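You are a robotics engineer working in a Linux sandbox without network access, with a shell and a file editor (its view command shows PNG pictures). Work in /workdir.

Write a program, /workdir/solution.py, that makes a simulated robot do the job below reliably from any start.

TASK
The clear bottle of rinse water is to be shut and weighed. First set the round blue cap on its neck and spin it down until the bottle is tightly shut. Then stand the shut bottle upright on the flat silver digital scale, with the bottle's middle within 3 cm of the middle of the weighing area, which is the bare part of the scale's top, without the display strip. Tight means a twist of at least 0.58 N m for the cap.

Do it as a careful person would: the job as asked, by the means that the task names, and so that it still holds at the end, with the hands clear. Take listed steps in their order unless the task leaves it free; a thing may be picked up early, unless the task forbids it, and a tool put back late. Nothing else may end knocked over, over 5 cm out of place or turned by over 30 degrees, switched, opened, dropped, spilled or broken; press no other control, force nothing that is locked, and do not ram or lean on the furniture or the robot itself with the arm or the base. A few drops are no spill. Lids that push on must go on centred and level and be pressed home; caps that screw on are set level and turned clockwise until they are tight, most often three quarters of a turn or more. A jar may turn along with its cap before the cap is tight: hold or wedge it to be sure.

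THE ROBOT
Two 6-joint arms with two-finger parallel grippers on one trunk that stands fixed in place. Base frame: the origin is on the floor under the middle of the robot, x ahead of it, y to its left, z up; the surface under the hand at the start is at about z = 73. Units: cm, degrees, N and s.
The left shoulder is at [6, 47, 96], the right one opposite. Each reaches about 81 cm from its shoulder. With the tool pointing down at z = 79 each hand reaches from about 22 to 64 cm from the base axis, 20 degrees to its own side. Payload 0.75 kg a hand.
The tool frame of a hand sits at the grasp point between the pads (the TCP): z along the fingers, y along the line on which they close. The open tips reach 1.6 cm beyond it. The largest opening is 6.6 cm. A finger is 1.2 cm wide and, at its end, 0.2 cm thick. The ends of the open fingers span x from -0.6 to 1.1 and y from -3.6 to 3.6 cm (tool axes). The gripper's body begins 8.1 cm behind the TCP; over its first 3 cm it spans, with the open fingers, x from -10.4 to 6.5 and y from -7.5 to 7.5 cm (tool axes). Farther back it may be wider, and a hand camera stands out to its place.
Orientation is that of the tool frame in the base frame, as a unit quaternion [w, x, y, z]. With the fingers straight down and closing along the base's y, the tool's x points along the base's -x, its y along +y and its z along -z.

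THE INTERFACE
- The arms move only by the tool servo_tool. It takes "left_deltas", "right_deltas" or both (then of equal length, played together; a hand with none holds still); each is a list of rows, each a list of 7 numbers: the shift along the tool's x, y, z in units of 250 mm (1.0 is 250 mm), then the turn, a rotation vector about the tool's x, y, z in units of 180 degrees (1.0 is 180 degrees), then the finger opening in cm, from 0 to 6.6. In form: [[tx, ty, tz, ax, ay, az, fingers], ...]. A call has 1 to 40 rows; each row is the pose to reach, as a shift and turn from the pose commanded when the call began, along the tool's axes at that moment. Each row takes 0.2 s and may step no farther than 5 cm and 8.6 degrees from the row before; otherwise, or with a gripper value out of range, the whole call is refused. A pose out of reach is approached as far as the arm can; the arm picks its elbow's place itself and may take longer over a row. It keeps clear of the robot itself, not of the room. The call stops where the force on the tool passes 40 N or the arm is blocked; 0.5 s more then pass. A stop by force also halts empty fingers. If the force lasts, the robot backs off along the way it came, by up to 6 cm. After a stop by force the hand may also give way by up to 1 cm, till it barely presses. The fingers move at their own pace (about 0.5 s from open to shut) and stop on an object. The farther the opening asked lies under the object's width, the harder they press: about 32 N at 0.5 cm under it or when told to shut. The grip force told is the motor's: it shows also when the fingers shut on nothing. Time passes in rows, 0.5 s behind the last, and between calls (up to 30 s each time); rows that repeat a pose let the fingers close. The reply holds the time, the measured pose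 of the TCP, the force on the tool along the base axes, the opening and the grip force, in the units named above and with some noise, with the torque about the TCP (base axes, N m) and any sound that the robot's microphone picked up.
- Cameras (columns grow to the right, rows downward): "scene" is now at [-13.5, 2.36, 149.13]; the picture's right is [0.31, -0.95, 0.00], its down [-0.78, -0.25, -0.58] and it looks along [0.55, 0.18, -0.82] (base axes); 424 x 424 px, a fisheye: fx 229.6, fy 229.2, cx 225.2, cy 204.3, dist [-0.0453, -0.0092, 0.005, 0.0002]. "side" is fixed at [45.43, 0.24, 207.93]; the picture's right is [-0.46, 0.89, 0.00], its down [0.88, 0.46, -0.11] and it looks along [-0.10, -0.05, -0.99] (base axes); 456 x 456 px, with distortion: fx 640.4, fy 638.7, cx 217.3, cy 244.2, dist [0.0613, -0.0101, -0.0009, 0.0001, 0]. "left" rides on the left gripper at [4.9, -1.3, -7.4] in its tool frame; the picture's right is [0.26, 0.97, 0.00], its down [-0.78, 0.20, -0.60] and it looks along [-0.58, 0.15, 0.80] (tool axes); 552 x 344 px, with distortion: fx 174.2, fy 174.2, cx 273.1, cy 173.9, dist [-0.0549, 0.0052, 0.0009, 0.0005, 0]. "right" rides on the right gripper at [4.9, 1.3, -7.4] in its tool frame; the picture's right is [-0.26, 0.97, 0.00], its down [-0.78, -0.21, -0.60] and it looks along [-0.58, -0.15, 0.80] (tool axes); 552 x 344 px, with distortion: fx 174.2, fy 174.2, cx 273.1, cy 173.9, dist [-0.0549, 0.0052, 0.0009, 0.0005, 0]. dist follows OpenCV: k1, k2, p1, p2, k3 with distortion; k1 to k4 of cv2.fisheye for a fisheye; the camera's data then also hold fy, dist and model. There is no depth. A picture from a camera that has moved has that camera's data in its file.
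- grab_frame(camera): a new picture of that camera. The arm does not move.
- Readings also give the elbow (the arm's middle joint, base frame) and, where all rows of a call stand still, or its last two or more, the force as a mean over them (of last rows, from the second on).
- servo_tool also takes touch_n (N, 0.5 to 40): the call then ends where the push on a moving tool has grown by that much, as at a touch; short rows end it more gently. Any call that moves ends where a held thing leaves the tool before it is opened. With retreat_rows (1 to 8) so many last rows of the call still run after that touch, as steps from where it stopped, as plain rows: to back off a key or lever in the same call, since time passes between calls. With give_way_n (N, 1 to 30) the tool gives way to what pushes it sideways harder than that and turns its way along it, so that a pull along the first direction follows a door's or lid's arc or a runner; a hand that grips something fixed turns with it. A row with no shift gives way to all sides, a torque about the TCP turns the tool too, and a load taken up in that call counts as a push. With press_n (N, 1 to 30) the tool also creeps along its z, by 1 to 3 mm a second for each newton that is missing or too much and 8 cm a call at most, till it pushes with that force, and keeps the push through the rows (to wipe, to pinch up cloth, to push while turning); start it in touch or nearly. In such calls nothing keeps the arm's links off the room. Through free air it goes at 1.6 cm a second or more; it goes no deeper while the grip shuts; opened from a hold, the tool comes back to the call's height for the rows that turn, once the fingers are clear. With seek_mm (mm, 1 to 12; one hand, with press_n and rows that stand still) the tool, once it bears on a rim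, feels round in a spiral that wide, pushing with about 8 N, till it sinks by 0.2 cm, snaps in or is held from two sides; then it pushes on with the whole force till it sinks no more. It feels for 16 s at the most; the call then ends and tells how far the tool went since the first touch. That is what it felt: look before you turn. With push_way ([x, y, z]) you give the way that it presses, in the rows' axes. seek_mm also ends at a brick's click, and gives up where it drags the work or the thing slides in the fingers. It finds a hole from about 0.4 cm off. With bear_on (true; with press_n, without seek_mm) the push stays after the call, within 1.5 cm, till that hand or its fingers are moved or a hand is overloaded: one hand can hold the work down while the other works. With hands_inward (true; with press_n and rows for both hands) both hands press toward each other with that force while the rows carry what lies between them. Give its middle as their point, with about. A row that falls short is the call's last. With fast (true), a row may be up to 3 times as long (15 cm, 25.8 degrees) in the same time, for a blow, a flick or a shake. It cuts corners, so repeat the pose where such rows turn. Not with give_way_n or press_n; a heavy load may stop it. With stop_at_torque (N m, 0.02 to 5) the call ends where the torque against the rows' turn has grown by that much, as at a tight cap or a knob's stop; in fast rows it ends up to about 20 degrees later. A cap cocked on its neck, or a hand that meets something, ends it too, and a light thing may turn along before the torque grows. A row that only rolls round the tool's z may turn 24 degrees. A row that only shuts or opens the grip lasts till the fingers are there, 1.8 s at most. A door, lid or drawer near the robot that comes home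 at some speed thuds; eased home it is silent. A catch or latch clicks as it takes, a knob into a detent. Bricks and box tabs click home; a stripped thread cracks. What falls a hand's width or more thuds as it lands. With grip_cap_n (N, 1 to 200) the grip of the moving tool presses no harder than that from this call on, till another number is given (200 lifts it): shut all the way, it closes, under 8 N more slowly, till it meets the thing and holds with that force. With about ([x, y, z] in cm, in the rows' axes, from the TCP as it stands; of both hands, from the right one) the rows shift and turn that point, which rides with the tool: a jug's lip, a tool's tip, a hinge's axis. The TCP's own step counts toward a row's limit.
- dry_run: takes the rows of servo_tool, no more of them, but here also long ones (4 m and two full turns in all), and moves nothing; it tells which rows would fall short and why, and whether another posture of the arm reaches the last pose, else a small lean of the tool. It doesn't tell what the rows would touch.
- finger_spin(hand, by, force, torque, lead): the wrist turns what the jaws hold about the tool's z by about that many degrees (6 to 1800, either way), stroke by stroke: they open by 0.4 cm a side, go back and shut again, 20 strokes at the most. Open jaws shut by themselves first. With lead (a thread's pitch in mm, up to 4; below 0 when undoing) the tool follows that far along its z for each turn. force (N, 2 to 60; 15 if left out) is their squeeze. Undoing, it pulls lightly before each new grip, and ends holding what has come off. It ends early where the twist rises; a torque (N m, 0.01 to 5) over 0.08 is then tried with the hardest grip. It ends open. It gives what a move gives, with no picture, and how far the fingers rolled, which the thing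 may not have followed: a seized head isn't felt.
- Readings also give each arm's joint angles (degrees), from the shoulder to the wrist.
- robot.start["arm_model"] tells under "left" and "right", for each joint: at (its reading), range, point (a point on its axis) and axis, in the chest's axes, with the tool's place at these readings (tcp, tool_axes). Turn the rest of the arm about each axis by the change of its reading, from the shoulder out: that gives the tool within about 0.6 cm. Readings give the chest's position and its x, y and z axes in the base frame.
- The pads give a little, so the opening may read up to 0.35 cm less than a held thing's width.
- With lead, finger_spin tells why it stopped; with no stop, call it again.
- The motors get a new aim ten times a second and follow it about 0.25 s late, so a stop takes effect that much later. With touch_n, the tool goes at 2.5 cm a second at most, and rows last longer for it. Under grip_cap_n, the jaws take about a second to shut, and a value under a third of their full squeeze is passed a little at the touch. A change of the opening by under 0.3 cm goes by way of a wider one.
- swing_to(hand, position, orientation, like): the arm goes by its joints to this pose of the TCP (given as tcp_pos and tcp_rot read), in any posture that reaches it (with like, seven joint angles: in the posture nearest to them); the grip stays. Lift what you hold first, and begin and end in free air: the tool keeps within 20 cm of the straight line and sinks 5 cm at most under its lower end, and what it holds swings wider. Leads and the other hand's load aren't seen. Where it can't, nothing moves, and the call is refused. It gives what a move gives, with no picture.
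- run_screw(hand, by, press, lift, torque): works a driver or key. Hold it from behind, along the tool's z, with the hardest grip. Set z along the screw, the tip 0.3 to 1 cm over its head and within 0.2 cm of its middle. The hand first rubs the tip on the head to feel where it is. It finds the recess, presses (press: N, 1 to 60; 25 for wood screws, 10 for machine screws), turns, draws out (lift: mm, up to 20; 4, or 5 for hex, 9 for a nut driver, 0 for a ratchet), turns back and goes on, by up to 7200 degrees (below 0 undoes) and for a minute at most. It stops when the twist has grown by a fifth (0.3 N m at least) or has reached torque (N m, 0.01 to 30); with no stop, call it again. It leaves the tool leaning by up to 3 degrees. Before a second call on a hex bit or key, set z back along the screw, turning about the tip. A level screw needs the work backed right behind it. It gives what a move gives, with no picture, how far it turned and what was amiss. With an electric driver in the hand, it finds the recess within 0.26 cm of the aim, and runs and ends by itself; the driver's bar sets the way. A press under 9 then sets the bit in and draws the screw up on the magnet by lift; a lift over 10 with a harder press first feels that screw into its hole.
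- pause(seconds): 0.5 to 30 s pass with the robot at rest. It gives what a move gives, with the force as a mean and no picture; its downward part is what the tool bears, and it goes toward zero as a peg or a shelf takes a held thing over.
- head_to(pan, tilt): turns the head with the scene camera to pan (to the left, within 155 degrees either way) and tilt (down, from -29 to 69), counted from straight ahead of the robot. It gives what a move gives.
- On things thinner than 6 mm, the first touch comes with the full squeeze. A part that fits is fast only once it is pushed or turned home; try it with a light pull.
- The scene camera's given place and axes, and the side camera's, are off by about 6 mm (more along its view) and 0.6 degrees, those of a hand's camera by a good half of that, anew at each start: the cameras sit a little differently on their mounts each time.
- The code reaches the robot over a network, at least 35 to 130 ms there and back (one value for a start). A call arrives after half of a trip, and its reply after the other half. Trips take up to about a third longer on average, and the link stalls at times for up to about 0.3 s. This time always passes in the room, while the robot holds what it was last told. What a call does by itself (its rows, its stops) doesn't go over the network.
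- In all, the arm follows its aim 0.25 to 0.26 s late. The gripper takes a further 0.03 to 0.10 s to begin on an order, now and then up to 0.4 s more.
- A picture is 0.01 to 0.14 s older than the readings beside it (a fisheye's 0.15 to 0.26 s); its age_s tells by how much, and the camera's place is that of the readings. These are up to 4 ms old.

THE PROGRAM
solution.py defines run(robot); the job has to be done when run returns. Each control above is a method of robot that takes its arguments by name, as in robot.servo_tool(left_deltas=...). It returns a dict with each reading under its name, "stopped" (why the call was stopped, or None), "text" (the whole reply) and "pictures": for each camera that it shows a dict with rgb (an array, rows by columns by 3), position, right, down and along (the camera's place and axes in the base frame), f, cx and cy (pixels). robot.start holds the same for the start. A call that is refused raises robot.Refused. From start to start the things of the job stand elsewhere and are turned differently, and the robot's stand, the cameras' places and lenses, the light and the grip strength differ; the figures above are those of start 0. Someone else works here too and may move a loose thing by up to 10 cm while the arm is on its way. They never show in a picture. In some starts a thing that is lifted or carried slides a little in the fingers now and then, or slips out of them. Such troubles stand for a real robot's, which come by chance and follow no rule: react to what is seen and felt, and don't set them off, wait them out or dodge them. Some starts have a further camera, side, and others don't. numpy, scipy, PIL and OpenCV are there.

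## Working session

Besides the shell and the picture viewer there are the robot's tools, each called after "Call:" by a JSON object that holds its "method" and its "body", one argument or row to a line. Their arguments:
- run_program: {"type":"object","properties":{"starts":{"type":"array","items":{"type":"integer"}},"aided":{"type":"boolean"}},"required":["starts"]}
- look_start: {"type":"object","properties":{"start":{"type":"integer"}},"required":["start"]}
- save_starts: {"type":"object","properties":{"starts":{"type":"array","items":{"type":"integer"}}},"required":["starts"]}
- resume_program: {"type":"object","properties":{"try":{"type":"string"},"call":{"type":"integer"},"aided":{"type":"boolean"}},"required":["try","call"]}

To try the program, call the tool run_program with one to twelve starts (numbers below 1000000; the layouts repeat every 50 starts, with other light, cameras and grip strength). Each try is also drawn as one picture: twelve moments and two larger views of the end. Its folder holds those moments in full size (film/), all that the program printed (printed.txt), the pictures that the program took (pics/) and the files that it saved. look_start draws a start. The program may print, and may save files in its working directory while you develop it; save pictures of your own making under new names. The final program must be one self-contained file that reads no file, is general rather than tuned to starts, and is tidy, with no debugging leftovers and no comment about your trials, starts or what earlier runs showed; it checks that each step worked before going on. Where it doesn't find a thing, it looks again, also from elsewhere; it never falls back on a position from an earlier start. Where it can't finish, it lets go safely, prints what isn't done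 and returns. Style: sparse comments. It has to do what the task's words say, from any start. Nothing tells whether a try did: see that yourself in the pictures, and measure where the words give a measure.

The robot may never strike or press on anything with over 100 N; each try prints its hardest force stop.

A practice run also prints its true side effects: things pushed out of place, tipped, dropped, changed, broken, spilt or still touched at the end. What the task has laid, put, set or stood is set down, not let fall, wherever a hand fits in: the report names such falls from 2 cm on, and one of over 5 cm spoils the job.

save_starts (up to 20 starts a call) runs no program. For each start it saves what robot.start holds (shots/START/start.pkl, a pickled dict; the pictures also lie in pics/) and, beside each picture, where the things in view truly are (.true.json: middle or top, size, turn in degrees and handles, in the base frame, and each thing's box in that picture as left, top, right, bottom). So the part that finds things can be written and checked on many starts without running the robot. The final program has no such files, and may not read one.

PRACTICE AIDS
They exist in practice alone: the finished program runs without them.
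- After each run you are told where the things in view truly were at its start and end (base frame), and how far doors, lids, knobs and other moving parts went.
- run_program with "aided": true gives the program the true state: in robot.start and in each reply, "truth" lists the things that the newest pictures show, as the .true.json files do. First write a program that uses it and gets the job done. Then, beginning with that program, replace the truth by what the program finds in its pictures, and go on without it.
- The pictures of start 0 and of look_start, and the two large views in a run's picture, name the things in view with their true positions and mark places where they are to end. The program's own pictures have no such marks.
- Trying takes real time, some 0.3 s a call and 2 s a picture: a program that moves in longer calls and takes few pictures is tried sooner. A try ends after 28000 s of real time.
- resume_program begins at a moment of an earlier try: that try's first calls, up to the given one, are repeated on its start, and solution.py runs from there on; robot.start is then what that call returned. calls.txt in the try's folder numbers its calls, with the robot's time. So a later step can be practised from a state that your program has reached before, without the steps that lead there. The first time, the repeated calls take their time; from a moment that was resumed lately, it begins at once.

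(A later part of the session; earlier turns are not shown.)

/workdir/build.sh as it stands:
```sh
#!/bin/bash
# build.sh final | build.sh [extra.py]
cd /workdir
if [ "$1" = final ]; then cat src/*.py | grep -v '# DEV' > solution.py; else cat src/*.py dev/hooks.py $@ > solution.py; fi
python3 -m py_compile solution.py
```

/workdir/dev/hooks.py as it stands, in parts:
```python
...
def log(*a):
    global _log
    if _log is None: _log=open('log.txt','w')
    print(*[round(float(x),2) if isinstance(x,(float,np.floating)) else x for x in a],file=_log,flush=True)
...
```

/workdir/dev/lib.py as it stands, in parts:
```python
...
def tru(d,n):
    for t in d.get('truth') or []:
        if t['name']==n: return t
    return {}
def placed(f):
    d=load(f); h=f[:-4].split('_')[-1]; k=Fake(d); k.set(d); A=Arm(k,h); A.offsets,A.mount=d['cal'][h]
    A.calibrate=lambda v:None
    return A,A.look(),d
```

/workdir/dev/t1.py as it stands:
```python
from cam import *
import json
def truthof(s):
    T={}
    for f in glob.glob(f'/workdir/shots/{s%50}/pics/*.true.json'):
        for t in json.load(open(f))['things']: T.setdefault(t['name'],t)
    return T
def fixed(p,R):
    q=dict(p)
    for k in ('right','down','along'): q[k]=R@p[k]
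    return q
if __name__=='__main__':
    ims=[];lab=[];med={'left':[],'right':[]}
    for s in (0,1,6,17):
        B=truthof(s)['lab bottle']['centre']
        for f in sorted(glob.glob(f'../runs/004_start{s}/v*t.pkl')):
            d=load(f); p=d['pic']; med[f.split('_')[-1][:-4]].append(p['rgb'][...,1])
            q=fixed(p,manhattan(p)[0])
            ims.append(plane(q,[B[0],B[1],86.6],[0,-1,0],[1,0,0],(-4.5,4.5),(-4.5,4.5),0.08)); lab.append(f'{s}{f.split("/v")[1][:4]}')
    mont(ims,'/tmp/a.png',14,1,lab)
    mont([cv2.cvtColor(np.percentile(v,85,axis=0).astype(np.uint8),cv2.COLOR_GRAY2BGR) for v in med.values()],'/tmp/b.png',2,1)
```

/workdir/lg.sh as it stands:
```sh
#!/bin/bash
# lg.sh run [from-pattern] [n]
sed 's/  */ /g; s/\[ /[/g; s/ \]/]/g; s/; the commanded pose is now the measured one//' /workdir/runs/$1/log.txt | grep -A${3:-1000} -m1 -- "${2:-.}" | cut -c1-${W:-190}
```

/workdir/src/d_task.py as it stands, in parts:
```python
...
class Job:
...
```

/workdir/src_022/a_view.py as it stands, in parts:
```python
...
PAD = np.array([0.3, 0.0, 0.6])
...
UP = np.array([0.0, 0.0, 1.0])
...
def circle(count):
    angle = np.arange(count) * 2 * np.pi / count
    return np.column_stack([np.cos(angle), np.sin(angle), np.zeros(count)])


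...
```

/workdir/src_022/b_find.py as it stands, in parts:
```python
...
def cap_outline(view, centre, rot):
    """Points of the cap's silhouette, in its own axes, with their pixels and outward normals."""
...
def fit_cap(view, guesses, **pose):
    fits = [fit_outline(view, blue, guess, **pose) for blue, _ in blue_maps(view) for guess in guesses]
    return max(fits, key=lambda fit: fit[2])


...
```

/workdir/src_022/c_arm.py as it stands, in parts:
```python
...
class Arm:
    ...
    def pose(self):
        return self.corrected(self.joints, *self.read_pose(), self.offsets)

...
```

View /workdir/runs/023_start655/film.png

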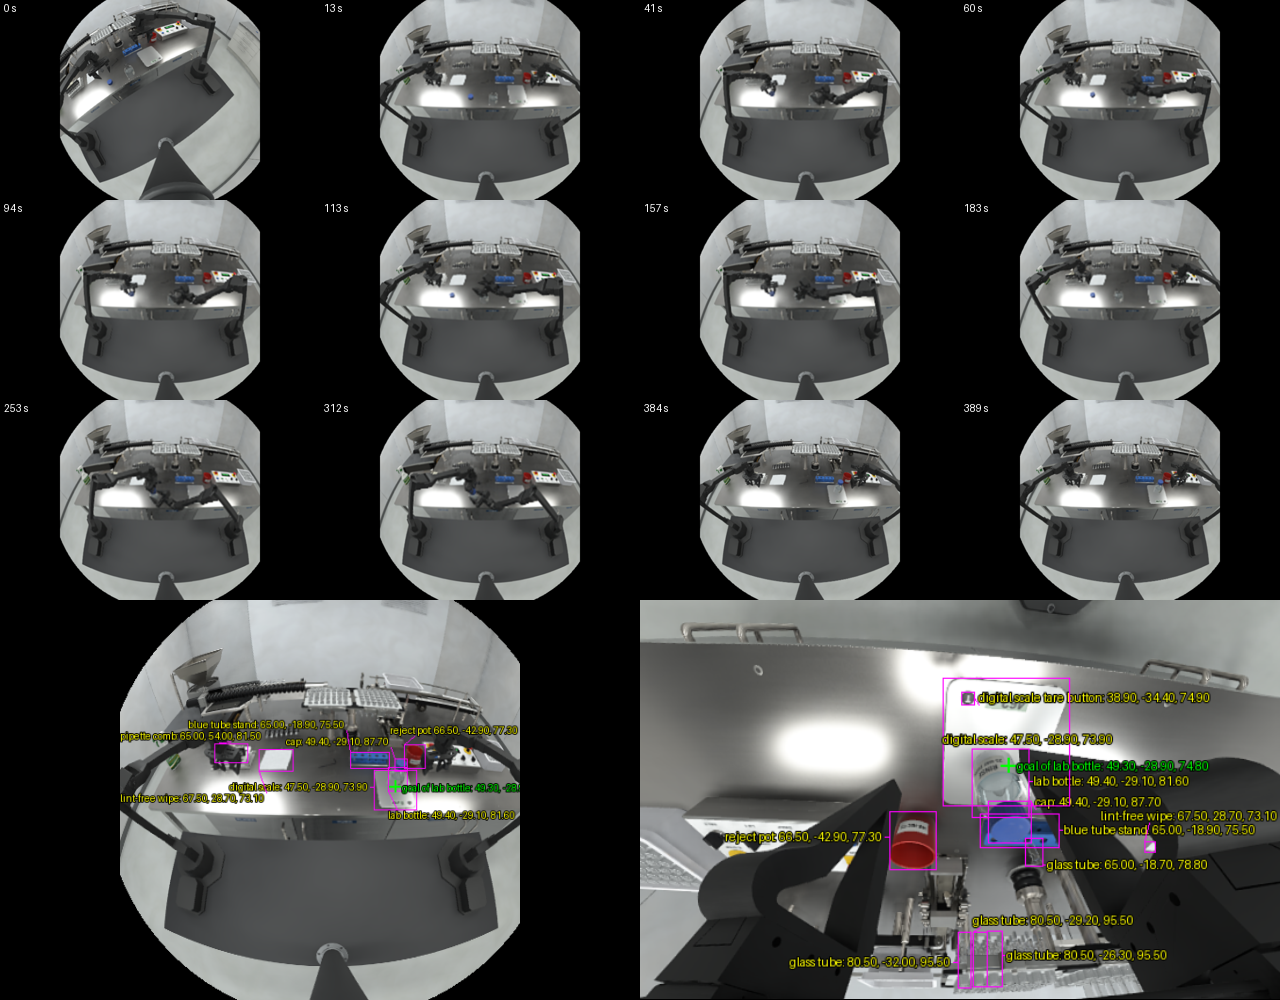

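```bash
cd /workdir && W=230 ./lg.sh 023_start655 '#24 ' 28; echo ......; W=230 ./lg.sh 023_start655 '#62 ' 18; echo ....; W=230 ./lg.sh 023_start655 '#101 ' 18; echo; grep -l 'left the tool' runs/0{18,19,20,21,22,23}*/log.txt
```

```text
#24 pic right T[45.9, 29.9, 76.5] y-76.0 t3 T[38.9, -6.1, 79.8] y-13.0 t0
see open bottle [39.24 -5.8 86.59] (np.float32(0.92515016), np.float64(0.9722222222222222))
note right open bottle raw [39.24 -5.8 86.59] now [39.24 -5.8 86.59] [39.23 -5.8 86.6] T[38.9, -6.1, 79.8] y-13.0 t0 [-1.72 -0.5 0.04 5.23 -0.76 -3.18] [0.4 0.04 -0.41 0.06 -0.02 -0.14]
margins [0.05 0.24 0.42 0.6 0.77 0.3 -0.22 -0.28 0.24 0.75 1. 1. 1. 1. 1.]
 #25 t35.6 r [39.29 -5.58 92.04] j6 3.0 F [2.7, 3.1, 7.0] Mz -0.03 w 6.6 0.0 | 4.45 0.02 -7.5 
move right [39.28 -5.74 91.97] err [0.01 0.17 0.07] [-0.42 -0.16 0.47] slack 12.11
#26 pic right T[45.9, 29.9, 76.6] y-76.0 t3 T[38.9, -6.1, 79.8] y-13.0 t0
see open bottle [39.35 -5.83 86.68] (np.float32(0.960216), np.float64(0.9166666666666666))
note right open bottle raw [39.35 -5.83 86.68] now [39.27 -5.8 86.62] [39.28 -5.79 86.6] T[38.9, -6.1, 79.8] y-13.0 t0 [-1.65 -0.52 0.21 5.18 -0.91 -3.1] [0.4 0.04 -0.42 0.05 -0.01 -0.15]
 #27 t38.6 r [39.19 -6.21 90.92] j6 3.4 F [3.2, 4.1, 6.1] Mz 0.05 w 6.6 0.1 | 4.45 0.0 -7.1 
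 #28 t39.4 r [38.99 -6.17 89.12] j6 2.8 F [-6.3, -11.9, 4.4] Mz 0.07 w 6.6 0.1 | 4.45 -0.06 -7.0 
move right [38.99 -6.15 89.29] err [-0. -0.02 -0.17] [-0.28 0.11 -0.21] slack 26.84
 #29 t41.1 r [39.04 -6.16 86.2] j6 3.2 F [-7.1, -7.8, 6.4] Mz -0.07 w 6.6 0.1 | 4.45 -0.01 -6.6 
move right [38.99 -6.15 86.29] err [0.05 -0.01 -0.08] [0.16 -0.14 0.08] slack 26.72
 #30 t42.6 r [39.1 -6.13 86.19] j6 3.6 F [-5.4, -7.6, 3.6] Mz 0.13 w 3.71 32.4 | 4.45 -0.03 -5.9 
 #31 t43.8 r [39.03 -6.11 86.82] j6 3.7 F [7.7, 11.9, -17.1] Mz -0.09 w 3.71 32.8 | 4.45 0.0 -4.5 
 #32 t44.6 r [39.18 -6.13 87.39] j6 3.7 F [10.3, 12.2, -15.6] Mz 0.06 w 3.71 32.9 | 4.45 -0.03 -4.7 
move right [39.1 -6.13 87.39] err [0.08 -0. -0.] [0.19 -0.04 -0.21] slack 26.73
 #33 t46.7 r [40.17 0.59 88.12] j6 3.6 F [8.0, 14.2, -8.4] Mz -0.1 w 0.0 23.7 | 4.45 -0.02 -0.5 stopped in row 8 (right hand): the held thing left the tool
TROUBLE the right arm stopped in row 8 (right hand): the held thing left the tool
#34 pic left T[46.0, 29.9, 76.8] y-76.0 t3 T[39.1, -5.4, 79.8] y-15.0 t0
#35 pic right T[46.0, 29.9, 76.8] y-76.0 t3 T[39.1, -5.4, 79.8] y-15.0 t0
#36 pic scene T[46.0, 29.9, 76.8] y-76.0 t3 T[39.1, -5.4, 79.8] y-15.0 t0
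 #37 t48.1 r [40.3 0.5 93.14] j6 3.6 F [6.3, 6.6, -8.4] Mz 0.11 w 0.0 23.9 | 4.45 -0.03 -0.6 
move right [40.17 0.59 91.12] err [0.12 -0.09 2.02] [1.45 -0.77 -0.3] slack 20.86
 #38 t49.3 r [40.28 0.5 93.2] j6 3.4 F [5.7, 4.9, -8.9] Mz 0.1 w 6.6 0.0 | 4.45 -0.01 -0.3 
 #39 t51.9 l [46.54 29.78 75.57] j6 48.1 F [0.0, 0.4, 6.3] Mz 0.05 w 4.45 33.1 | 6.6 0.07 -6.9 
move left [46.31 29.85 74.96] err [0.24 -0.07 0.61] [-0.17 -0.55 0.07] slack 17.12
 #40 t53.1 l [46.65 29.75 75.54] j6 48.3 F [-2.8, 0.4, 13.5] Mz 0.17 w 4.45 32.8 | 6.6 0.07 -7.3 
......
#62 pic right T[45.5, 30.4, 76.6] y-76.0 t0 T[39.1, -5.4, 79.8] y-15.0 t0
see open bottle [39.51 -5.17 86.61] (np.float32(0.9460179), np.float64(0.8888888888888888))
note right open bottle raw [39.51 -5.17 86.61] now [39.46 -5.16 86.6] [39.46 -5.16 86.6] T[39.1, -5.4, 79.8] y-15.0 t0 [-1.72 -0.57 0.27 5.13 -0.93 -3.13] [0.4 0.03 -0.42 0.03 0. -0.16]
 #63 t90.9 r [39.19 -5.48 90.87] j6 3.2 F [2.9, 4.4, 6.2] Mz -0.02 w 6.6 0.1 | 4.56 -0.09 -6.2 
 #64 t91.8 r [39.14 -5.62 89.2] j6 3.0 F [-5.1, -7.8, 6.6] Mz 0.05 w 6.6 0.1 | 4.56 -0.07 -7.0 
move right [39.17 -5.52 89.29] err [-0.03 -0.1 -0.09] [-0.06 -0.21 0.03] slack 26.24
 #65 t93.6 r [39.14 -5.49 86.32] j6 2.9 F [-5.8, -9.3, 7.2] Mz 0.05 w 6.6 0.0 | 4.56 -0.07 -6.2 
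move right [39.17 -5.52 86.29] err [-0.03 0.03 0.03] [0.19 -0.02 -0.35] slack 26.12
 #66 t95.1 r [39.22 -5.46 86.28] j6 3.9 F [-1.9, -5.6, 6.4] Mz 0.06 w 3.67 32.5 | 4.56 -0.05 -6.3 
 #67 t96.3 r [39.19 -5.47 86.84] j6 3.6 F [8.9, 10.5, -16.0] Mz -0.04 w 3.67 33.1 | 4.56 -0.03 -6.0 
 #68 t97.1 r [39.21 -5.45 87.43] j6 3.8 F [8.8, 12.9, -15.1] Mz -0.08 w 3.67 32.4 | 4.56 -0.05 -5.5 
move right [39.22 -5.46 87.48] err [-0.01 0.01 -0.05] [-0.2 -0.19 0.22] slack 26.16
 #69 t99.9 r [40.41 6.87 87.57] j6 3.4 F [8.9, 16.1, -7.9] Mz -0.05 w 0.0 22.6 | 4.56 -0.03 0.9 stopped in row 12 (right hand): the held thing left the tool
TROUBLE the right arm stopped in row 12 (right hand): the held thing left the tool
#70 pic left T[45.5, 30.3, 76.7] y-76.0 t0 T[41.0, 1.4, 79.8] y-20.0 t0
#71 pic right T[45.5, 30.3, 76.7] y-76.0 t0 T[41.0, 1.4, 79.8] y-20.0 t0
#72 pic scene T[45.5, 30.3, 76.7] y-76.0 t0 T[41.0, 1.4, 79.8] y-20.0 t0
 #73 t101.3 r [40.52 6.76 92.56] j6 3.1 F [5.4, 10.8, -8.7] Mz -0.06 w 0.0 23.0 | 4.56 -0.04 0.0 
move right [40.41 6.87 90.57] err [0.11 -0.11 1.99] [1.57 -1.1 -0.18] slack 15.46
....
#101 pic right T[45.7, 29.8, 76.8] y-76.0 t0 T[41.0, 1.4, 79.8] y-20.0 t0
see open bottle [41.54 1.51 86.68] (np.float32(0.9349603), np.float64(0.9166666666666666))
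note right open bottle raw [41.54 1.51 86.68] now [41.54 1.57 86.65] [41.57 1.6 86.6] T[41.0, 1.4, 79.8] y-20.0 t0 [-1.82 -0.45 0.11 5.11 -0.94 -3.24] [0.4 0.03 -0.42 0.04 -0. -0.16]
 #102 t148.0 r [41.38 1.4 91.36] j6 3.3 F [3.1, 4.7, 5.9] Mz 0.04 w 6.6 0.1 | 4.56 0.02 -7.4 
 #103 t148.8 r [41.33 1.21 89.4] j6 3.2 F [1.9, 2.3, 4.7] Mz 0.06 w 6.6 0.1 | 4.56 -0.04 -6.7 
move right [41.3 1.23 89.29] err [0.03 -0.01 0.11] [0.22 -0.49 0.1] slack 19.59
 #104 t150.5 r [41.34 1.39 86.29] j6 3.5 F [-8.1, -12.8, 7.4] Mz -0.02 w 6.6 0.0 | 4.56 -0.03 -6.8 
move right [41.3 1.23 86.29] err [0.05 0.16 0.] [0.02 -0.06 0.23] slack 19.49
 #105 t152.0 r [41.42 1.38 86.24] j6 3.7 F [-3.8, -8.8, 5.7] Mz 0.13 w 3.6 32.4 | 4.56 0.01 -7.5 
 #106 t153.6 r [41.35 1.37 86.48] j6 3.0 F [8.0, 10.6, -15.4] Mz 0.05 w 3.6 33.2 | 4.56 0.0 -6.0 
excess [0. -1.05 0.24 -0.37 0. 0.2]
 #107 t154.4 r [41.34 1.55 87.68] j6 3.8 F [9.0, 16.5, -15.0] Mz -0.1 w 3.6 33.3 | 4.56 -0.01 -6.7 
move right [41.42 1.38 87.44] err [-0.08 0.17 0.24] [0.2 -0.27 0.39] slack 19.4
 #108 t156.8 r [40.85 8.8 89.26] j6 2.9 F [5.2, 10.9, -1.2] Mz -0.06 w 0.0 25.6 | 4.56 -0.04 -1.3 stopped in row 8 (right hand): the held thing left the tool
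TROUBLE the right arm stopped in row 8 (right hand): the held thing left the tool
#109 pic left T[45.6, 29.8, 77.0] y-76.0 t0 T[41.3, 5.6, 79.8] y-19.0 t0
#110 pic right T[45.6, 29.8, 77.0] y-76.0 t0 T[41.3, 5.6, 79.8] y-19.0 t0
#111 pic scene T[45.6, 29.8, 77.0] y-76.0 t0 T[41.3, 5.6, 79.8] y-19.0 t0
 #112 t158.2 r [40.94 8.66 93.02] j6 1.8 F [-0.4, -3.3, -9.0] Mz 0.1 w 0.0 25.5 | 4.56 -0.02 -1.6 

runs/019_start27/log.txt
runs/020_start8/log.txt
runs/021_start16/log.txt
runs/021_start17/log.txt
runs/022_start21/log.txt
runs/023_start655/log.txtgrep: runs/018*/log.txt: No such file or directory
```

```bash
cd /workdir && cat > dev/t20.py <<'E'
import glob,re,numpy as np
np.set_printoptions(precision=2,suppress=True)
def vec(s): return np.array([float(x) for x in re.split('[ ,]+',s.strip())])
for r in sorted(glob.glob('runs/0*/log.txt')):
    L=[re.sub(' +',' ',l.rstrip()) for l in open(r)]
    for i,l in enumerate(L):
        if not l.startswith('margins'): continue
        m=vec(l[l.index('[')+1:-1]); pitch=70-5*int(m.argmax())
        T=None;grip=None;res='ok';kind=None;n=0
        for k in L[i+1:i+60]:
            if k.startswith('margins'): break
            if k.startswith('note right') and grip is None:
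                kind=k.split()[2]; t=re.search(r'T\[(.*?)\]',k); T=vec(t[1]) if t else None
            g=re.match(r' #\d+ t(\S+) r \[(.*?)\].* w (\S+) (\S+)',k)
            if g and grip is None and float(g[4])>10: grip=vec(g[2]);w=g[3];f=g[4];t0=float(g[1])
            if g and grip is not None and float(g[3])>6.5: break
            if g: t1=float(g[1]); last=vec(g[2]); w1=g[3]
            if k.startswith('TROUBLE'): res=k[8:70]; break
        if grip is None or T is None: continue
        b=np.array([grip[0]-6,grip[1]+47]); b/=np.linalg.norm(b); d=T[:2]-grip[:2]
        print(kind,r[5:-8],'pitch',pitch,'ahead %.2f side %.2f'%(d@b,b[0]*d[1]-b[1]*d[0]),'z',grip[2],'w',w,w1,f,'dt %.1f'%(t1-t0),'dist %.0f'%np.linalg.norm(last-grip),res)
E
python3 dev/t20.py | sort
```

```text
open 017_start2 pitch 65 ahead -0.83 side 0.74 z 86.29 w 3.81 3.74 31.8 dt 12.3 dist 23 ok
open 017_start22 pitch 5 ahead 1.00 side -1.11 z 85.56 w 3.73 3.73 30.7 dt 16.0 dist 12 ok
open 017_start27 pitch 20 ahead 0.69 side -0.89 z 86.15 w 3.65 3.6 32.8 dt 12.4 dist 22 ok
open 017_start28 pitch 60 ahead -0.37 side 0.15 z 86.4 w 3.74 3.74 32.6 dt 9.2 dist 18 ok
open 017_start30 pitch 65 ahead -0.25 side -0.34 z 86.41 w 3.71 3.71 32.7 dt 12.0 dist 10 ok
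open 017_start32 pitch 20 ahead 0.37 side -1.19 z 86.34 w 3.64 3.64 33.1 dt 11.1 dist 24 ok
open 017_start37 pitch 5 ahead 0.70 side -0.56 z 85.7 w 3.7 3.7 33.2 dt 14.8 dist 19 ok
open 019_start10 pitch 20 ahead 0.15 side -0.01 z 86.31 w 3.6 3.6 27.4 dt 7.1 dist 5 ok
open 019_start27 pitch 20 ahead 0.70 side -0.73 z 86.17 w 3.65 0.0 32.9 dt 3.5 dist 3 the right arm stopped in row 5 (right hand): the held thing le
open 019_start32 pitch 20 ahead 0.65 side -1.16 z 86.16 w 3.65 3.65 32.6 dt 10.3 dist 24 ok
open 019_start5 pitch 20 ahead -0.13 side -0.37 z 86.2 w 3.7 3.7 29.5 dt 6.8 dist 14 ok
open 019_start7 pitch 65 ahead 0.32 side -0.33 z 86.34 w 3.69 3.69 28.8 dt 7.8 dist 11 ok
open 020_start30 pitch 65 ahead -0.19 side -0.40 z 86.4 w 3.74 3.74 31.7 dt 8.9 dist 10 ok
open 020_start5 pitch 20 ahead -0.07 side -0.17 z 86.32 w 3.69 3.7 30.0 dt 8.0 dist 14 ok
open 020_start7 pitch 65 ahead 0.36 side -0.37 z 86.34 w 3.69 3.69 28.6 dt 7.6 dist 11 ok
open 020_start8 pitch 15 ahead 0.78 side -0.39 z 86.33 w 3.7 0.0 33.4 dt 10.8 dist 17 the right arm stopped in row 27 (right hand): the held thing l
open 020_start8 pitch 55 ahead 0.36 side -0.28 z 86.41 w 3.73 3.7 33.1 dt 9.8 dist 5 ok
open 021_start10 pitch 20 ahead 0.41 side 0.16 z 86.08 w 3.6 3.6 26.5 dt 6.3 dist 5 ok
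open 021_start11 pitch 60 ahead 0.14 side 0.07 z 86.42 w 3.62 3.62 33.1 dt 9.2 dist 9 ok
open 021_start12 pitch 60 ahead 0.32 side -0.51 z 86.47 w 3.72 3.72 29.4 dt 6.8 dist 7 ok
open 021_start14 pitch 20 ahead 0.94 side 0.13 z 86.43 w 3.67 3.67 32.1 dt 8.3 dist 8 ok
open 021_start15 pitch 60 ahead -0.19 side 0.11 z 86.4 w 3.67 3.67 33.1 dt 9.5 dist 18 ok
open 021_start16 pitch 55 ahead 0.36 side 0.16 z 86.39 w 3.64 3.64 33.1 dt 9.6 dist 12 ok
open 021_start16 pitch 55 ahead 0.46 side -0.04 z 86.38 w 3.68 0.0 32.9 dt 3.6 dist 2 the right arm stopped in row 3 (right hand): the held thing le
open 021_start17 pitch 20 ahead 0.69 side 0.09 z 86.53 w 3.69 0.0 33.0 dt 4.5 dist 10 the right arm stopped in row 9 (right hand): the held thing le
open 021_start19 pitch 65 ahead 0.05 side 0.18 z 86.1 w 3.64 3.64 30.2 dt 7.5 dist 17 ok
open 021_start20 pitch 60 ahead 0.42 side -0.10 z 86.28 w 3.7 3.67 32.9 dt 7.6 dist 16 ok
open 021_start6 pitch 50 ahead 0.74 side -0.15 z 86.26 w 3.73 3.73 33.2 dt 10.3 dist 10 ok
open 021_start9 pitch 60 ahead -0.00 side -0.17 z 86.34 w 3.72 3.72 31.4 dt 7.5 dist 5 ok
open 022_start13 pitch 65 ahead 0.35 side 0.30 z 86.45 w 3.63 3.63 31.0 dt 8.5 dist 7 ok
open 022_start21 pitch 60 ahead 0.24 side -0.11 z 86.34 w 3.72 0.0 29.2 dt 6.1 dist 11 the right arm stopped in row 2 (right hand): the held thing le
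open 022_start23 pitch 20 ahead 0.58 side -0.56 z 85.8 w 3.62 3.62 29.0 dt 8.4 dist 10 ok
open 022_start24 pitch 15 ahead 0.65 side -0.40 z 86.17 w 3.69 3.69 32.3 dt 11.8 dist 15 ok
open 022_start25 pitch 20 ahead 0.49 side -0.04 z 86.15 w 3.63 3.58 33.0 dt 11.2 dist 18 ok
open 022_start26 pitch 60 ahead 0.11 side -0.42 z 86.35 w 3.7 3.69 33.2 dt 7.9 dist 7 ok
open 022_start29 pitch 20 ahead 0.46 side 0.26 z 85.99 w 3.67 3.67 31.0 dt 9.1 dist 11 ok
open 022_start31 pitch 60 ahead 0.20 side -1.43 z 86.36 w 3.72 3.72 31.2 dt 7.9 dist 8 ok
open 022_start34 pitch 45 ahead 0.25 side 0.17 z 86.27 w 3.62 3.62 29.9 dt 8.9 dist 21 ok
open 022_start36 pitch 60 ahead 0.33 side 0.04 z 86.26 w 3.65 3.65 26.2 dt 7.8 dist 13 ok
open 022_start38 pitch 20 ahead 0.91 side -1.07 z 86.03 w 3.65 3.65 32.9 dt 10.7 dist 13 ok
open 022_start39 pitch 65 ahead 0.37 side -0.21 z 86.3 w 3.74 3.74 32.8 dt 9.2 dist 13 ok
open 023_start1062 pitch 60 ahead 0.19 side -0.45 z 86.46 w 3.72 3.72 33.0 dt 8.1 dist 7 ok
open 023_start1164 pitch 20 ahead 0.92 side -0.13 z 86.18 w 3.7 3.7 32.9 dt 7.6 dist 7 ok
open 023_start1266 pitch 55 ahead 0.47 side -0.64 z 86.31 w 3.67 3.61 33.4 dt 10.6 dist 12 ok
open 023_start150 pitch 20 ahead 0.40 side -0.57 z 86.32 w 3.61 3.61 32.8 dt 7.5 dist 15 ok
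open 023_start352 pitch 65 ahead -0.84 side -0.34 z 86.33 w 3.7 3.7 32.6 dt 10.1 dist 22 ok
open 023_start453 pitch 20 ahead 0.94 side -0.56 z 86.26 w 3.7 3.7 33.8 dt 9.3 dist 18 ok
open 023_start554 pitch 20 ahead 0.91 side -0.56 z 85.97 w 3.63 3.63 32.7 dt 8.5 dist 13 ok
open 023_start655 pitch 20 ahead -0.03 side 0.13 z 86.28 w 3.67 0.0 32.5 dt 4.8 dist 12 the right arm stopped in row 12 (right hand): the held thing l
open 023_start655 pitch 20 ahead -0.10 side 0.17 z 86.19 w 3.71 0.0 32.4 dt 4.1 dist 7 the right arm stopped in row 8 (right hand): the held thing le
open 023_start655 pitch 20 ahead -0.16 side 0.29 z 86.17 w 3.6 3.6 33.5 dt 7.5 dist 3 ok
open 023_start655 pitch 20 ahead -0.23 side 0.35 z 86.24 w 3.6 0.0 32.4 dt 4.8 dist 8 the right arm stopped in row 8 (right hand): the held thing le
open 023_start757 pitch 65 ahead 0.29 side -0.00 z 86.29 w 3.7 3.7 32.8 dt 7.7 dist 11 ok
open 023_start858 pitch 15 ahead 0.97 side -0.32 z 86.0 w 3.73 3.73 32.4 dt 16.8 dist 18 ok
open 023_start960 pitch 20 ahead 0.29 side 0.07 z 86.33 w 3.6 3.6 32.5 dt 8.1 dist 6 ok
shut 017_start2 pitch 65 ahead -0.64 side 1.19 z 86.22 w 4.58 4.58 33.1 dt 18.5 dist 35 ok
shut 017_start22 pitch 20 ahead 0.54 side -1.19 z 86.14 w 4.59 4.59 30.8 dt 15.0 dist 29 ok
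shut 017_start27 pitch 20 ahead 0.49 side -0.33 z 86.12 w 4.45 4.45 33.5 dt 17.7 dist 42 ok
shut 017_start28 pitch 60 ahead -0.45 side 0.47 z 86.49 w 4.57 4.57 32.7 dt 17.6 dist 42 ok
shut 017_start30 pitch 65 ahead -0.23 side -0.39 z 86.25 w 4.6 4.56 32.1 dt 22.8 dist 62 the right arm stopped in row 5 (right hand): the force on the 
shut 017_start30 pitch 65 ahead 1.23 side -0.63 z 88.03 w 4.41 4.41 32.4 dt 15.0 dist 1 ok
shut 017_start30 pitch 70 ahead 0.76 side -0.44 z 88.17 w 4.52 4.52 32.2 dt 27.8 dist 25 ok
shut 017_start32 pitch 20 ahead 0.39 side -0.86 z 86.02 w 4.45 4.45 33.0 dt 18.2 dist 37 ok
shut 017_start37 pitch 65 ahead 0.09 side -0.81 z 86.27 w 4.59 4.59 33.5 dt 14.9 dist 27 ok
shut 020_start30 pitch 65 ahead -0.01 side -0.56 z 86.01 w 4.49 4.49 31.5 dt 18.5 dist 40 ok
shut 020_start5 pitch 20 ahead -0.04 side -0.03 z 85.98 w 4.48 4.48 30.2 dt 16.6 dist 38 ok
shut 020_start7 pitch 65 ahead 0.55 side -0.37 z 86.03 w 4.52 4.52 29.1 dt 14.6 dist 26 ok
shut 020_start8 pitch 60 ahead 0.33 side -0.11 z 86.45 w 4.46 4.46 32.6 dt 15.9 dist 32 ok
shut 021_start10 pitch 20 ahead 0.39 side 0.01 z 86.04 w 4.5 4.56 27.1 dt 29.3 dist 30 ok
shut 021_start10 pitch 70 ahead -0.15 side -0.33 z 88.06 w 4.46 4.46 26.7 dt 7.0 dist 4 ok
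shut 021_start11 pitch 60 ahead 0.37 side 0.40 z 86.23 w 4.45 4.45 33.3 dt 14.9 dist 30 ok
shut 021_start12 pitch 60 ahead 0.36 side -0.56 z 86.24 w 4.46 4.46 29.1 dt 12.6 dist 21 ok
shut 021_start14 pitch 20 ahead 1.13 side 0.19 z 86.04 w 4.49 4.49 33.2 dt 17.2 dist 38 ok
shut 021_start15 pitch 60 ahead -0.13 side 0.83 z 86.19 w 4.45 4.45 33.2 dt 15.1 dist 30 ok
shut 021_start16 pitch 60 ahead 0.46 side 0.15 z 86.06 w 4.52 4.52 32.9 dt 14.8 dist 34 ok
shut 021_start17 pitch 20 ahead 0.48 side 0.08 z 86.17 w 4.56 4.56 32.8 dt 18.1 dist 34 ok
shut 021_start19 pitch 65 ahead 0.01 side 0.09 z 86.31 w 4.46 4.46 30.2 dt 14.2 dist 27 ok
shut 021_start20 pitch 60 ahead 0.58 side 0.26 z 86.12 w 4.58 4.58 33.2 dt 16.0 dist 37 ok
shut 021_start6 pitch 65 ahead 0.64 side -0.09 z 86.21 w 4.58 4.58 33.0 dt 14.6 dist 27 ok
shut 021_start9 pitch 60 ahead 0.02 side -0.10 z 86.29 w 4.56 4.56 30.8 dt 14.1 dist 25 ok
shut 022_start13 pitch 65 ahead 0.23 side 0.51 z 86.15 w 4.59 4.59 31.4 dt 17.7 dist 30 ok
shut 022_start21 pitch 60 ahead 0.44 side -0.08 z 86.03 w 4.54 4.54 29.0 dt 20.4 dist 33 ok
shut 022_start23 pitch 20 ahead 0.37 side -0.40 z 86.06 w 4.59 4.59 29.1 dt 18.1 dist 37 ok
shut 022_start24 pitch 65 ahead 0.42 side -0.42 z 85.96 w 4.58 4.58 33.0 dt 15.6 dist 23 ok
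shut 022_start25 pitch 60 ahead 0.26 side -0.15 z 86.21 w 4.51 4.51 32.8 dt 16.8 dist 34 ok
shut 022_start26 pitch 60 ahead -0.14 side -0.73 z 86.3 w 4.58 4.58 33.1 dt 20.2 dist 36 ok
shut 022_start29 pitch 60 ahead 0.14 side 0.57 z 86.07 w 4.54 4.54 31.1 dt 16.6 dist 26 ok
shut 022_start31 pitch 60 ahead 0.40 side -1.21 z 86.03 w 4.45 4.45 30.6 dt 15.5 dist 30 ok
shut 022_start34 pitch 20 ahead 0.61 side 0.25 z 86.16 w 4.46 4.46 29.9 dt 21.9 dist 35 ok
shut 022_start36 pitch 60 ahead 0.76 side -0.26 z 86.18 w 4.58 4.58 27.3 dt 18.7 dist 38 ok
shut 022_start38 pitch 20 ahead 0.79 side -1.06 z 85.8 w 4.55 4.58 32.8 dt 19.8 dist 28 ok
shut 022_start39 pitch 65 ahead 0.62 side 0.15 z 86.28 w 4.46 4.46 32.9 dt 19.9 dist 36 ok
shut 023_start1062 pitch 60 ahead 0.35 side -0.24 z 86.4 w 4.47 4.47 33.1 dt 18.6 dist 21 ok
shut 023_start1164 pitch 20 ahead 1.15 side 0.28 z 85.97 w 4.46 4.46 32.8 dt 18.1 dist 38 ok
shut 023_start1266 pitch 60 ahead 0.43 side 0.01 z 86.17 w 4.54 4.54 33.2 dt 18.5 dist 33 ok
shut 023_start150 pitch 20 ahead 0.73 side -0.52 z 85.78 w 4.6 4.6 33.1 dt 17.9 dist 34 ok
shut 023_start251 pitch 70 ahead 0.58 side 0.28 z 86.05 w 4.51 4.51 29.4 dt 14.3 dist 27 ok
shut 023_start352 pitch 65 ahead -0.72 side 0.71 z 86.08 w 4.58 4.58 32.8 dt 4.6 dist 2 the bottle has slid in the fingers
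shut 023_start352 pitch 65 ahead -0.79 side 0.74 z 86.28 w 4.58 4.58 32.9 dt 19.0 dist 35 ok
shut 023_start453 pitch 20 ahead 0.93 side -0.27 z 85.84 w 4.43 4.43 32.7 dt 17.9 dist 35 ok
shut 023_start554 pitch 20 ahead 0.76 side -0.31 z 85.88 w 4.56 4.56 32.9 dt 20.7 dist 35 ok
shut 023_start655 pitch 20 ahead -0.07 side 0.38 z 85.85 w 4.45 4.45 33.0 dt 20.3 dist 39 ok
shut 023_start757 pitch 65 ahead 0.35 side 0.08 z 86.29 w 4.45 4.45 33.3 dt 16.5 dist 26 ok
shut 023_start858 pitch 60 ahead 0.39 side -0.41 z 86.35 w 4.58 4.58 33.1 dt 2.2 dist 1 the bottle has slid in the fingers
shut 023_start858 pitch 60 ahead 0.45 side -0.45 z 86.46 w 4.58 4.58 33.3 dt 21.6 dist 35 ok
shut 023_start960 pitch 20 ahead 0.47 side -0.05 z 85.91 w 4.59 4.59 33.3 dt 18.2 dist 30 ok
```

```bash
cd /workdir && ls runs/023_start655/pics | sed -n 1,60p | tr '\n' ' '; cat dev/show.py
```

```text
000_left.json 000_left.png 000_right.json 000_right.png 000_scene.json 000_scene.png 000_side.json 000_side.png 001_left.json 001_left.png 002_right.json 002_right.png 007_scene.json 007_scene.png 008_scene.json 008_scene.png 010_right.json 010_right.png 013_scene.json 013_scene.png 015_left.json 015_left.png 018_left.json 018_left.png 029_right.json 029_right.png 032_right.json 032_right.png 042_left.json 042_left.png 043_right.json 043_right.png 044_scene.json 044_scene.png 056_scene.json 056_scene.png 058_right.json 058_right.png 062_left.json 062_left.png 064_left.json 064_left.png 073_right.json 073_right.png 076_right.json 076_right.png 086_left.json 086_left.png 087_right.json 087_right.png 088_scene.json 088_scene.png 100_scene.json 100_scene.png 102_right.json 102_right.png 106_left.json 106_left.png 108_left.json 108_left.png import sys,pickle,glob,cv2,numpy as np
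# show.py RUN n n n ... -> /tmp/m.png
run=sys.argv[1]; ims=[]
for n in sys.argv[2:]:
    if '_' in n: run=n; continue
    f=glob.glob(f'/workdir/runs/{run}/v{int(n):03d}_*.pkl')[0]
    im=np.ascontiguousarray(np.asarray(pickle.load(open(f,'rb'))['pic']['rgb'])[...,::-1])
    im=cv2.resize(im,None,fx=344/im.shape[0],fy=344/im.shape[0]); t=np.zeros((344,552,3),np.uint8); t[:,:im.shape[1]]=im[:344]
    cv2.putText(t,n,(3,15),0,0.55,(0,0,255),2); ims.append(t)
c=2 if len(ims)<=4 else 3
while len(ims)%c: ims.append(ims[0]*0)
cv2.imwrite('/tmp/m.png',np.vstack([np.hstack(ims[i:i+c]) for i in range(0,len(ims),c)]))
```

```bash
cd /workdir && grep -n -B1 '^slid' runs/023_start655/log.txt runs/023_start352/log.txt runs/023_start858/log.txt runs/023_start453/log.txt| cut -c1-140 | grep -v '^--' | head -40
```

```text
runs/023_start655/log.txt-439-#245 pic right T[40.2, 9.3, 87.0] y-80.0 t1 T[40.2, 9.2, 80.9] y-16.0 t1
runs/023_start655/log.txt:440:slid -1.03 0.73
runs/023_start655/log.txt-445-#249 pic right T[45.3, -13.2, 87.2] y-98.0 t0 T[45.3, -13.3, 81.1] y-34.0 t0
runs/023_start655/log.txt:446:slid -1.01 0.69
runs/023_start655/log.txt-449-#251 pic right T[45.3, -13.3, 88.4] y-98.0 t1 T[45.3, -13.4, 82.3] y-34.0 t1
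runs/023_start655/log.txt:450:slid -0.99 0.7
runs/023_start655/log.txt-455-#255 pic right T[49.1, -29.2, 88.7] y-115.0 t0 T[49.1, -29.2, 82.7] y-51.0 t0
runs/023_start655/log.txt:456:slid -0.98 0.66
runs/023_start352/log.txt-215-#128 pic right T[33.4, 3.6, 85.9] y-88.0 t0 T[33.4, 3.6, 79.8] y127.0 t0
runs/023_start352/log.txt:216:slid 1.92 1.0
runs/023_start352/log.txt-254-#147 pic right T[33.6, 3.7, 86.7] y-88.0 t0 T[33.6, 3.7, 80.7] y127.0 t0
runs/023_start352/log.txt:255:slid -0.05 1.0
runs/023_start352/log.txt-260-#151 pic right T[36.6, -13.9, 87.3] y-102.0 t0 T[36.7, -13.8, 81.2] y112.0 t0
runs/023_start352/log.txt:261:slid -0.06 1.0
runs/023_start352/log.txt-264-#153 pic right T[36.6, -13.8, 88.5] y-102.0 t0 T[36.5, -13.8, 82.5] y113.0 t0
runs/023_start352/log.txt:265:slid -0.08 1.0
runs/023_start352/log.txt-268-#155 pic right T[39.6, -30.3, 89.3] y-122.0 t1 T[39.6, -30.3, 83.2] y92.0 t1
runs/023_start352/log.txt:269:slid -0.07 1.0
runs/023_start858/log.txt-224-#134 pic right T[36.3, 5.3, 85.9] y-122.0 t0 T[36.3, 5.3, 79.8] y-177.0 t0
runs/023_start858/log.txt:225:slid 0.87 1.0
runs/023_start858/log.txt-265-#155 pic right T[36.5, 5.4, 86.7] y-122.0 t1 T[36.5, 5.4, 80.6] y-177.0 t1
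runs/023_start858/log.txt:266:slid 0.05 1.0
runs/023_start858/log.txt-269-#157 pic right T[43.6, -9.6, 87.4] y-137.0 t1 T[43.6, -9.6, 81.4] y168.0 t1
runs/023_start858/log.txt:270:slid 0.0 1.0
runs/023_start858/log.txt-275-#161 pic right T[43.6, -9.6, 89.3] y-137.0 t1 T[43.7, -9.6, 83.2] y168.0 t1
runs/023_start858/log.txt:276:slid 0.04 1.0
runs/023_start858/log.txt-281-#165 pic right T[51.4, -26.2, 88.7] y-158.0 t0 T[51.4, -26.2, 82.6] y148.0 t0
runs/023_start858/log.txt:282:slid 0.05 1.0
runs/023_start453/log.txt-220-#131 pic right T[41.2, 9.2, 87.0] y-109.0 t0 T[41.2, 9.2, 81.0] y-101.0 t0
runs/023_start453/log.txt:221:slid -1.06 0.61
runs/023_start453/log.txt-225-#134 pic right T[43.3, -10.3, 87.4] y-122.0 t0 T[43.3, -10.3, 81.3] y-114.0 t0
runs/023_start453/log.txt:226:slid -1.12 0.57
runs/023_start453/log.txt-229-#136 pic right T[43.2, -10.3, 88.8] y-122.0 t0 T[43.2, -10.3, 82.7] y-114.0 t0
runs/023_start453/log.txt:230:slid -1.09 0.61
runs/023_start453/log.txt-233-#138 pic right T[45.0, -26.0, 89.2] y-138.0 t1 T[45.1, -26.0, 83.1] y-130.0 t1
runs/023_start453/log.txt:234:slid -1.03 0.57
```

```bash
cd /workdir && python3 dev/show.py 023_start655 245 35 023_start453 131 023_start352 128; cat dev/lib.py
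```

```text
from cam import load,glob,mont,plane,rotof,manhattan,pickle,sideview
from t1 import truthof,fixed
for _f in sorted(glob.glob('/workdir/src/*.py')): exec(open(_f).read())
np.set_printoptions(suppress=True,linewidth=170,precision=2)
def log(*a): pass
def truth(n): return ''
def record(*a): pass
class Fake:
    def __init__(s,d): s.state=dict(d)
    def set(s,d): s.state.update(d); s.d=d
    def call(s,c,camera): return {'pictures':{camera:s.d['pic']}}
def tru(d,n):
    for t in d.get('truth') or []:
        if t['name']==n: return t
    return {}
def placed(f):
    d=load(f); h=f[:-4].split('_')[-1]; k=Fake(d); k.set(d); A=Arm(k,h); A.offsets,A.mount=d['cal'][h]
    A.calibrate=lambda v:None
    return A,A.look(),d
```

View /tmp/m.png

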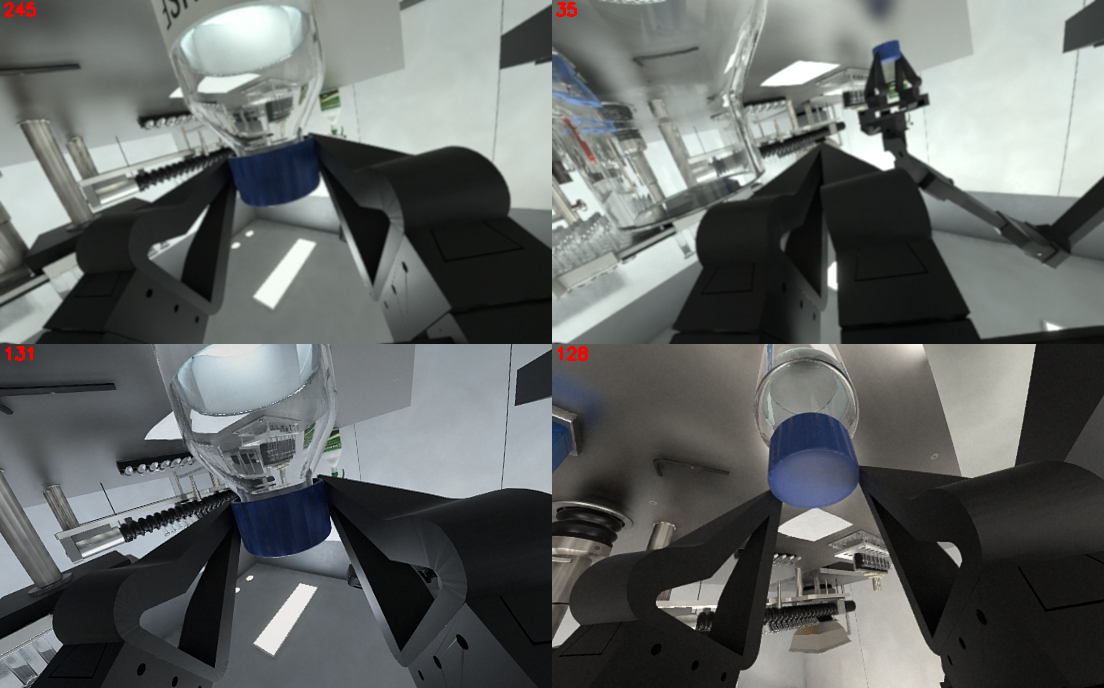

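```bash
cd /workdir/dev && cat > t21.py <<'E'
from lib import *
import re
ims=[]
for run,n in (('023_start655',245),('023_start453',131),('023_start960',None),('022_start38',None),('022_start34',None),('022_start23',None)):
    if n is None:
        L=open(f'../runs/{run}/log.txt').read().split('\n'); i=[k for k,l in enumerate(L) if l.startswith('slid')][0]; n=int(L[i-1].split()[0][1:])
    A,v,d=placed(f'../runs/{run}/v{n:03d}_right.pkl')
    pos,rot=A.pose(); g=pos+rot@PAD+UP*0.2
    c,_,sh=fit_cap(v,[g-UP*x for x in (0,.9,1.8)])
    print(run,c-g,sh,'cam',v.pos-g,'true',np.array(tru(d,'cap')['centre'])-g)
    im=cv2.resize(v.rgb.astype(np.uint8)[...,::-1],None,fx=3,fy=3)
    for cc,col in ((g,(0,255,0)),(c,(0,0,255))):
        for p in cap_outline(v,cc,np.eye(3))[1]: cv2.circle(im,tuple(np.round(p*3+1).astype(int)),1,col,-1)
    ims.append(im[330:690,600:1080])
cv2.imwrite('/tmp/m.png',np.vstack([np.hstack(ims[:3]),np.hstack(ims[3:])]))
E
python3 t21.py
```

```text
023_start655 [1.08 1.07 1.03] 0.7297297297297297 cam [-6.26 -7.46 -1.93] true [-0.57 -0.18  0.37]
023_start453 [1.14 0.99 1.06] 0.6216216216216216 cam [-5.43 -7.09 -2.07] true [0.5  0.15 0.28]
023_start960 [0.56 0.46 0.42] 0.918918918918919 cam [-5.91 -7.06 -1.55] true [ 0.13 -0.05  0.24]
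022_start38 [0.52 0.67 0.64] 0.8108108108108109 cam [-6.06 -7.58 -1.59] true [ 1.03 -0.28  0.35]
022_start34 [0.2  0.19 0.17] 0.972972972972973 cam [-5.24 -6.7  -1.52] true [-0.2   0.31  0.04]
022_start23 [0.34 0.51 0.25] 0.8648648648648649 cam [-6.13 -7.08 -1.66] true [ 0.34 -0.36  0.12]
```

View /tmp/m.png

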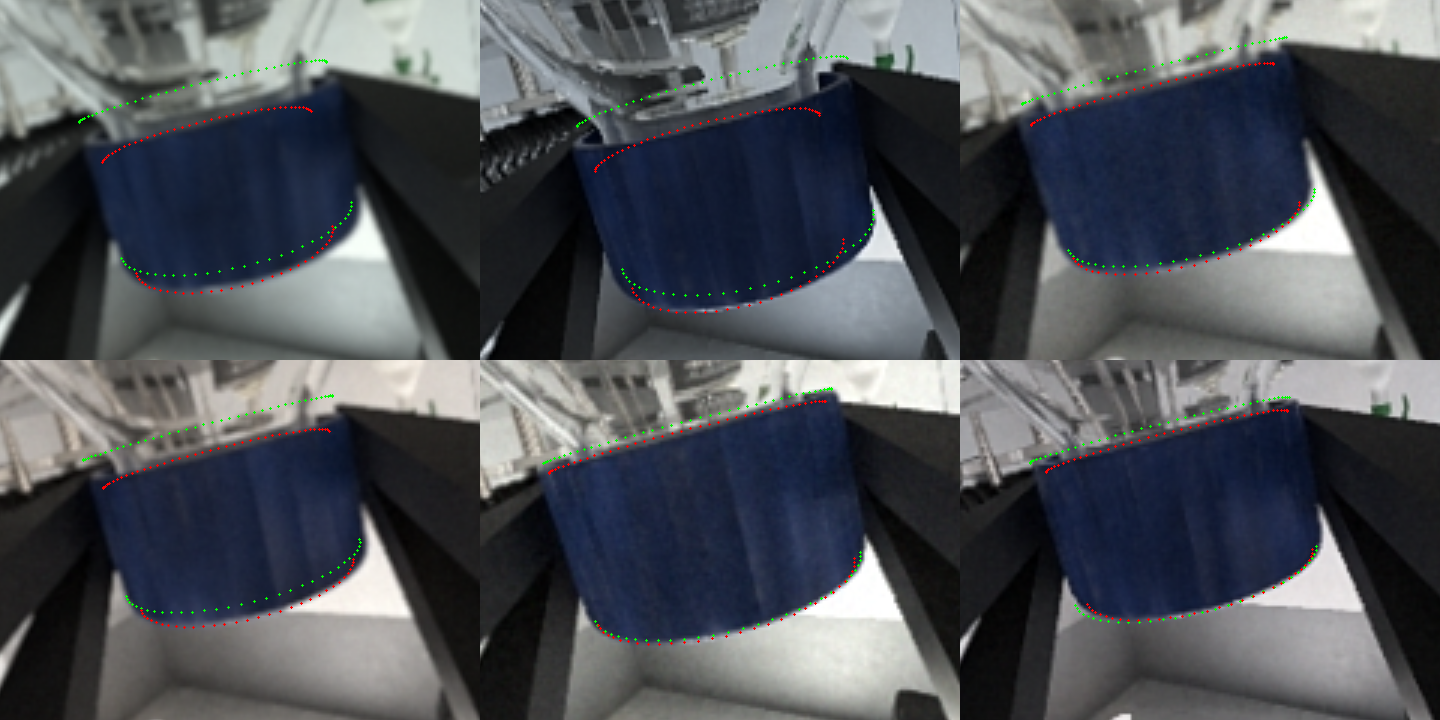

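```bash
cd /workdir && cat dev/e9.py; cat > dev/e10.py <<'E'

_rng = None; _done = {}
def _shift(job, key):
    global _rng
    if _rng is None: _rng = np.random.default_rng(int(abs(job.link.robot.start["left_tcp_pos"][1]) * 100))
    _done[key] = _done.get(key, 0) + 1
    a = _rng.uniform(0, 6.28)
    d = np.array([np.cos(a), np.sin(a), 0]) * _rng.uniform(4, 10) * (_done[key] == 1)
    if d.any(): log("SHIFT", key, d)
    return d
_ci = Job.close_in
def _close_in(self, arm, thing, place, axes_at):
    import inspect
    return _ci(self, arm, thing, place + _shift(self, (thing.name, inspect.stack()[1].function)), axes_at)
Job.close_in = _close_in
_oc = Job.off_centre
def _off(self):
    r = _oc(self)
    d = _shift(self, "scale")
    self.scale.centre = self.scale.centre + d; self.scale.pan = self.scale.pan + d
    return r
Job.off_centre = _off
E
./build.sh dev/e10.py
```

```text
_once=set()
def _first(k):
    if k in _once: return False
    _once.add(k); return True
_sc=Job.set_cap; _rg=Job.regrip_cap
def _set_cap(self):
    if _first('a'): raise Failed('forced before set')
    _sc(self)
def _regrip(self):
    if self.turned>100 and _first('b'):
        self.left.ease(); self.left.fingers(6); raise Failed('forced open mid screw')
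    _rg(self)
Job.set_cap=_set_cap; Job.regrip_cap=_regrip
```

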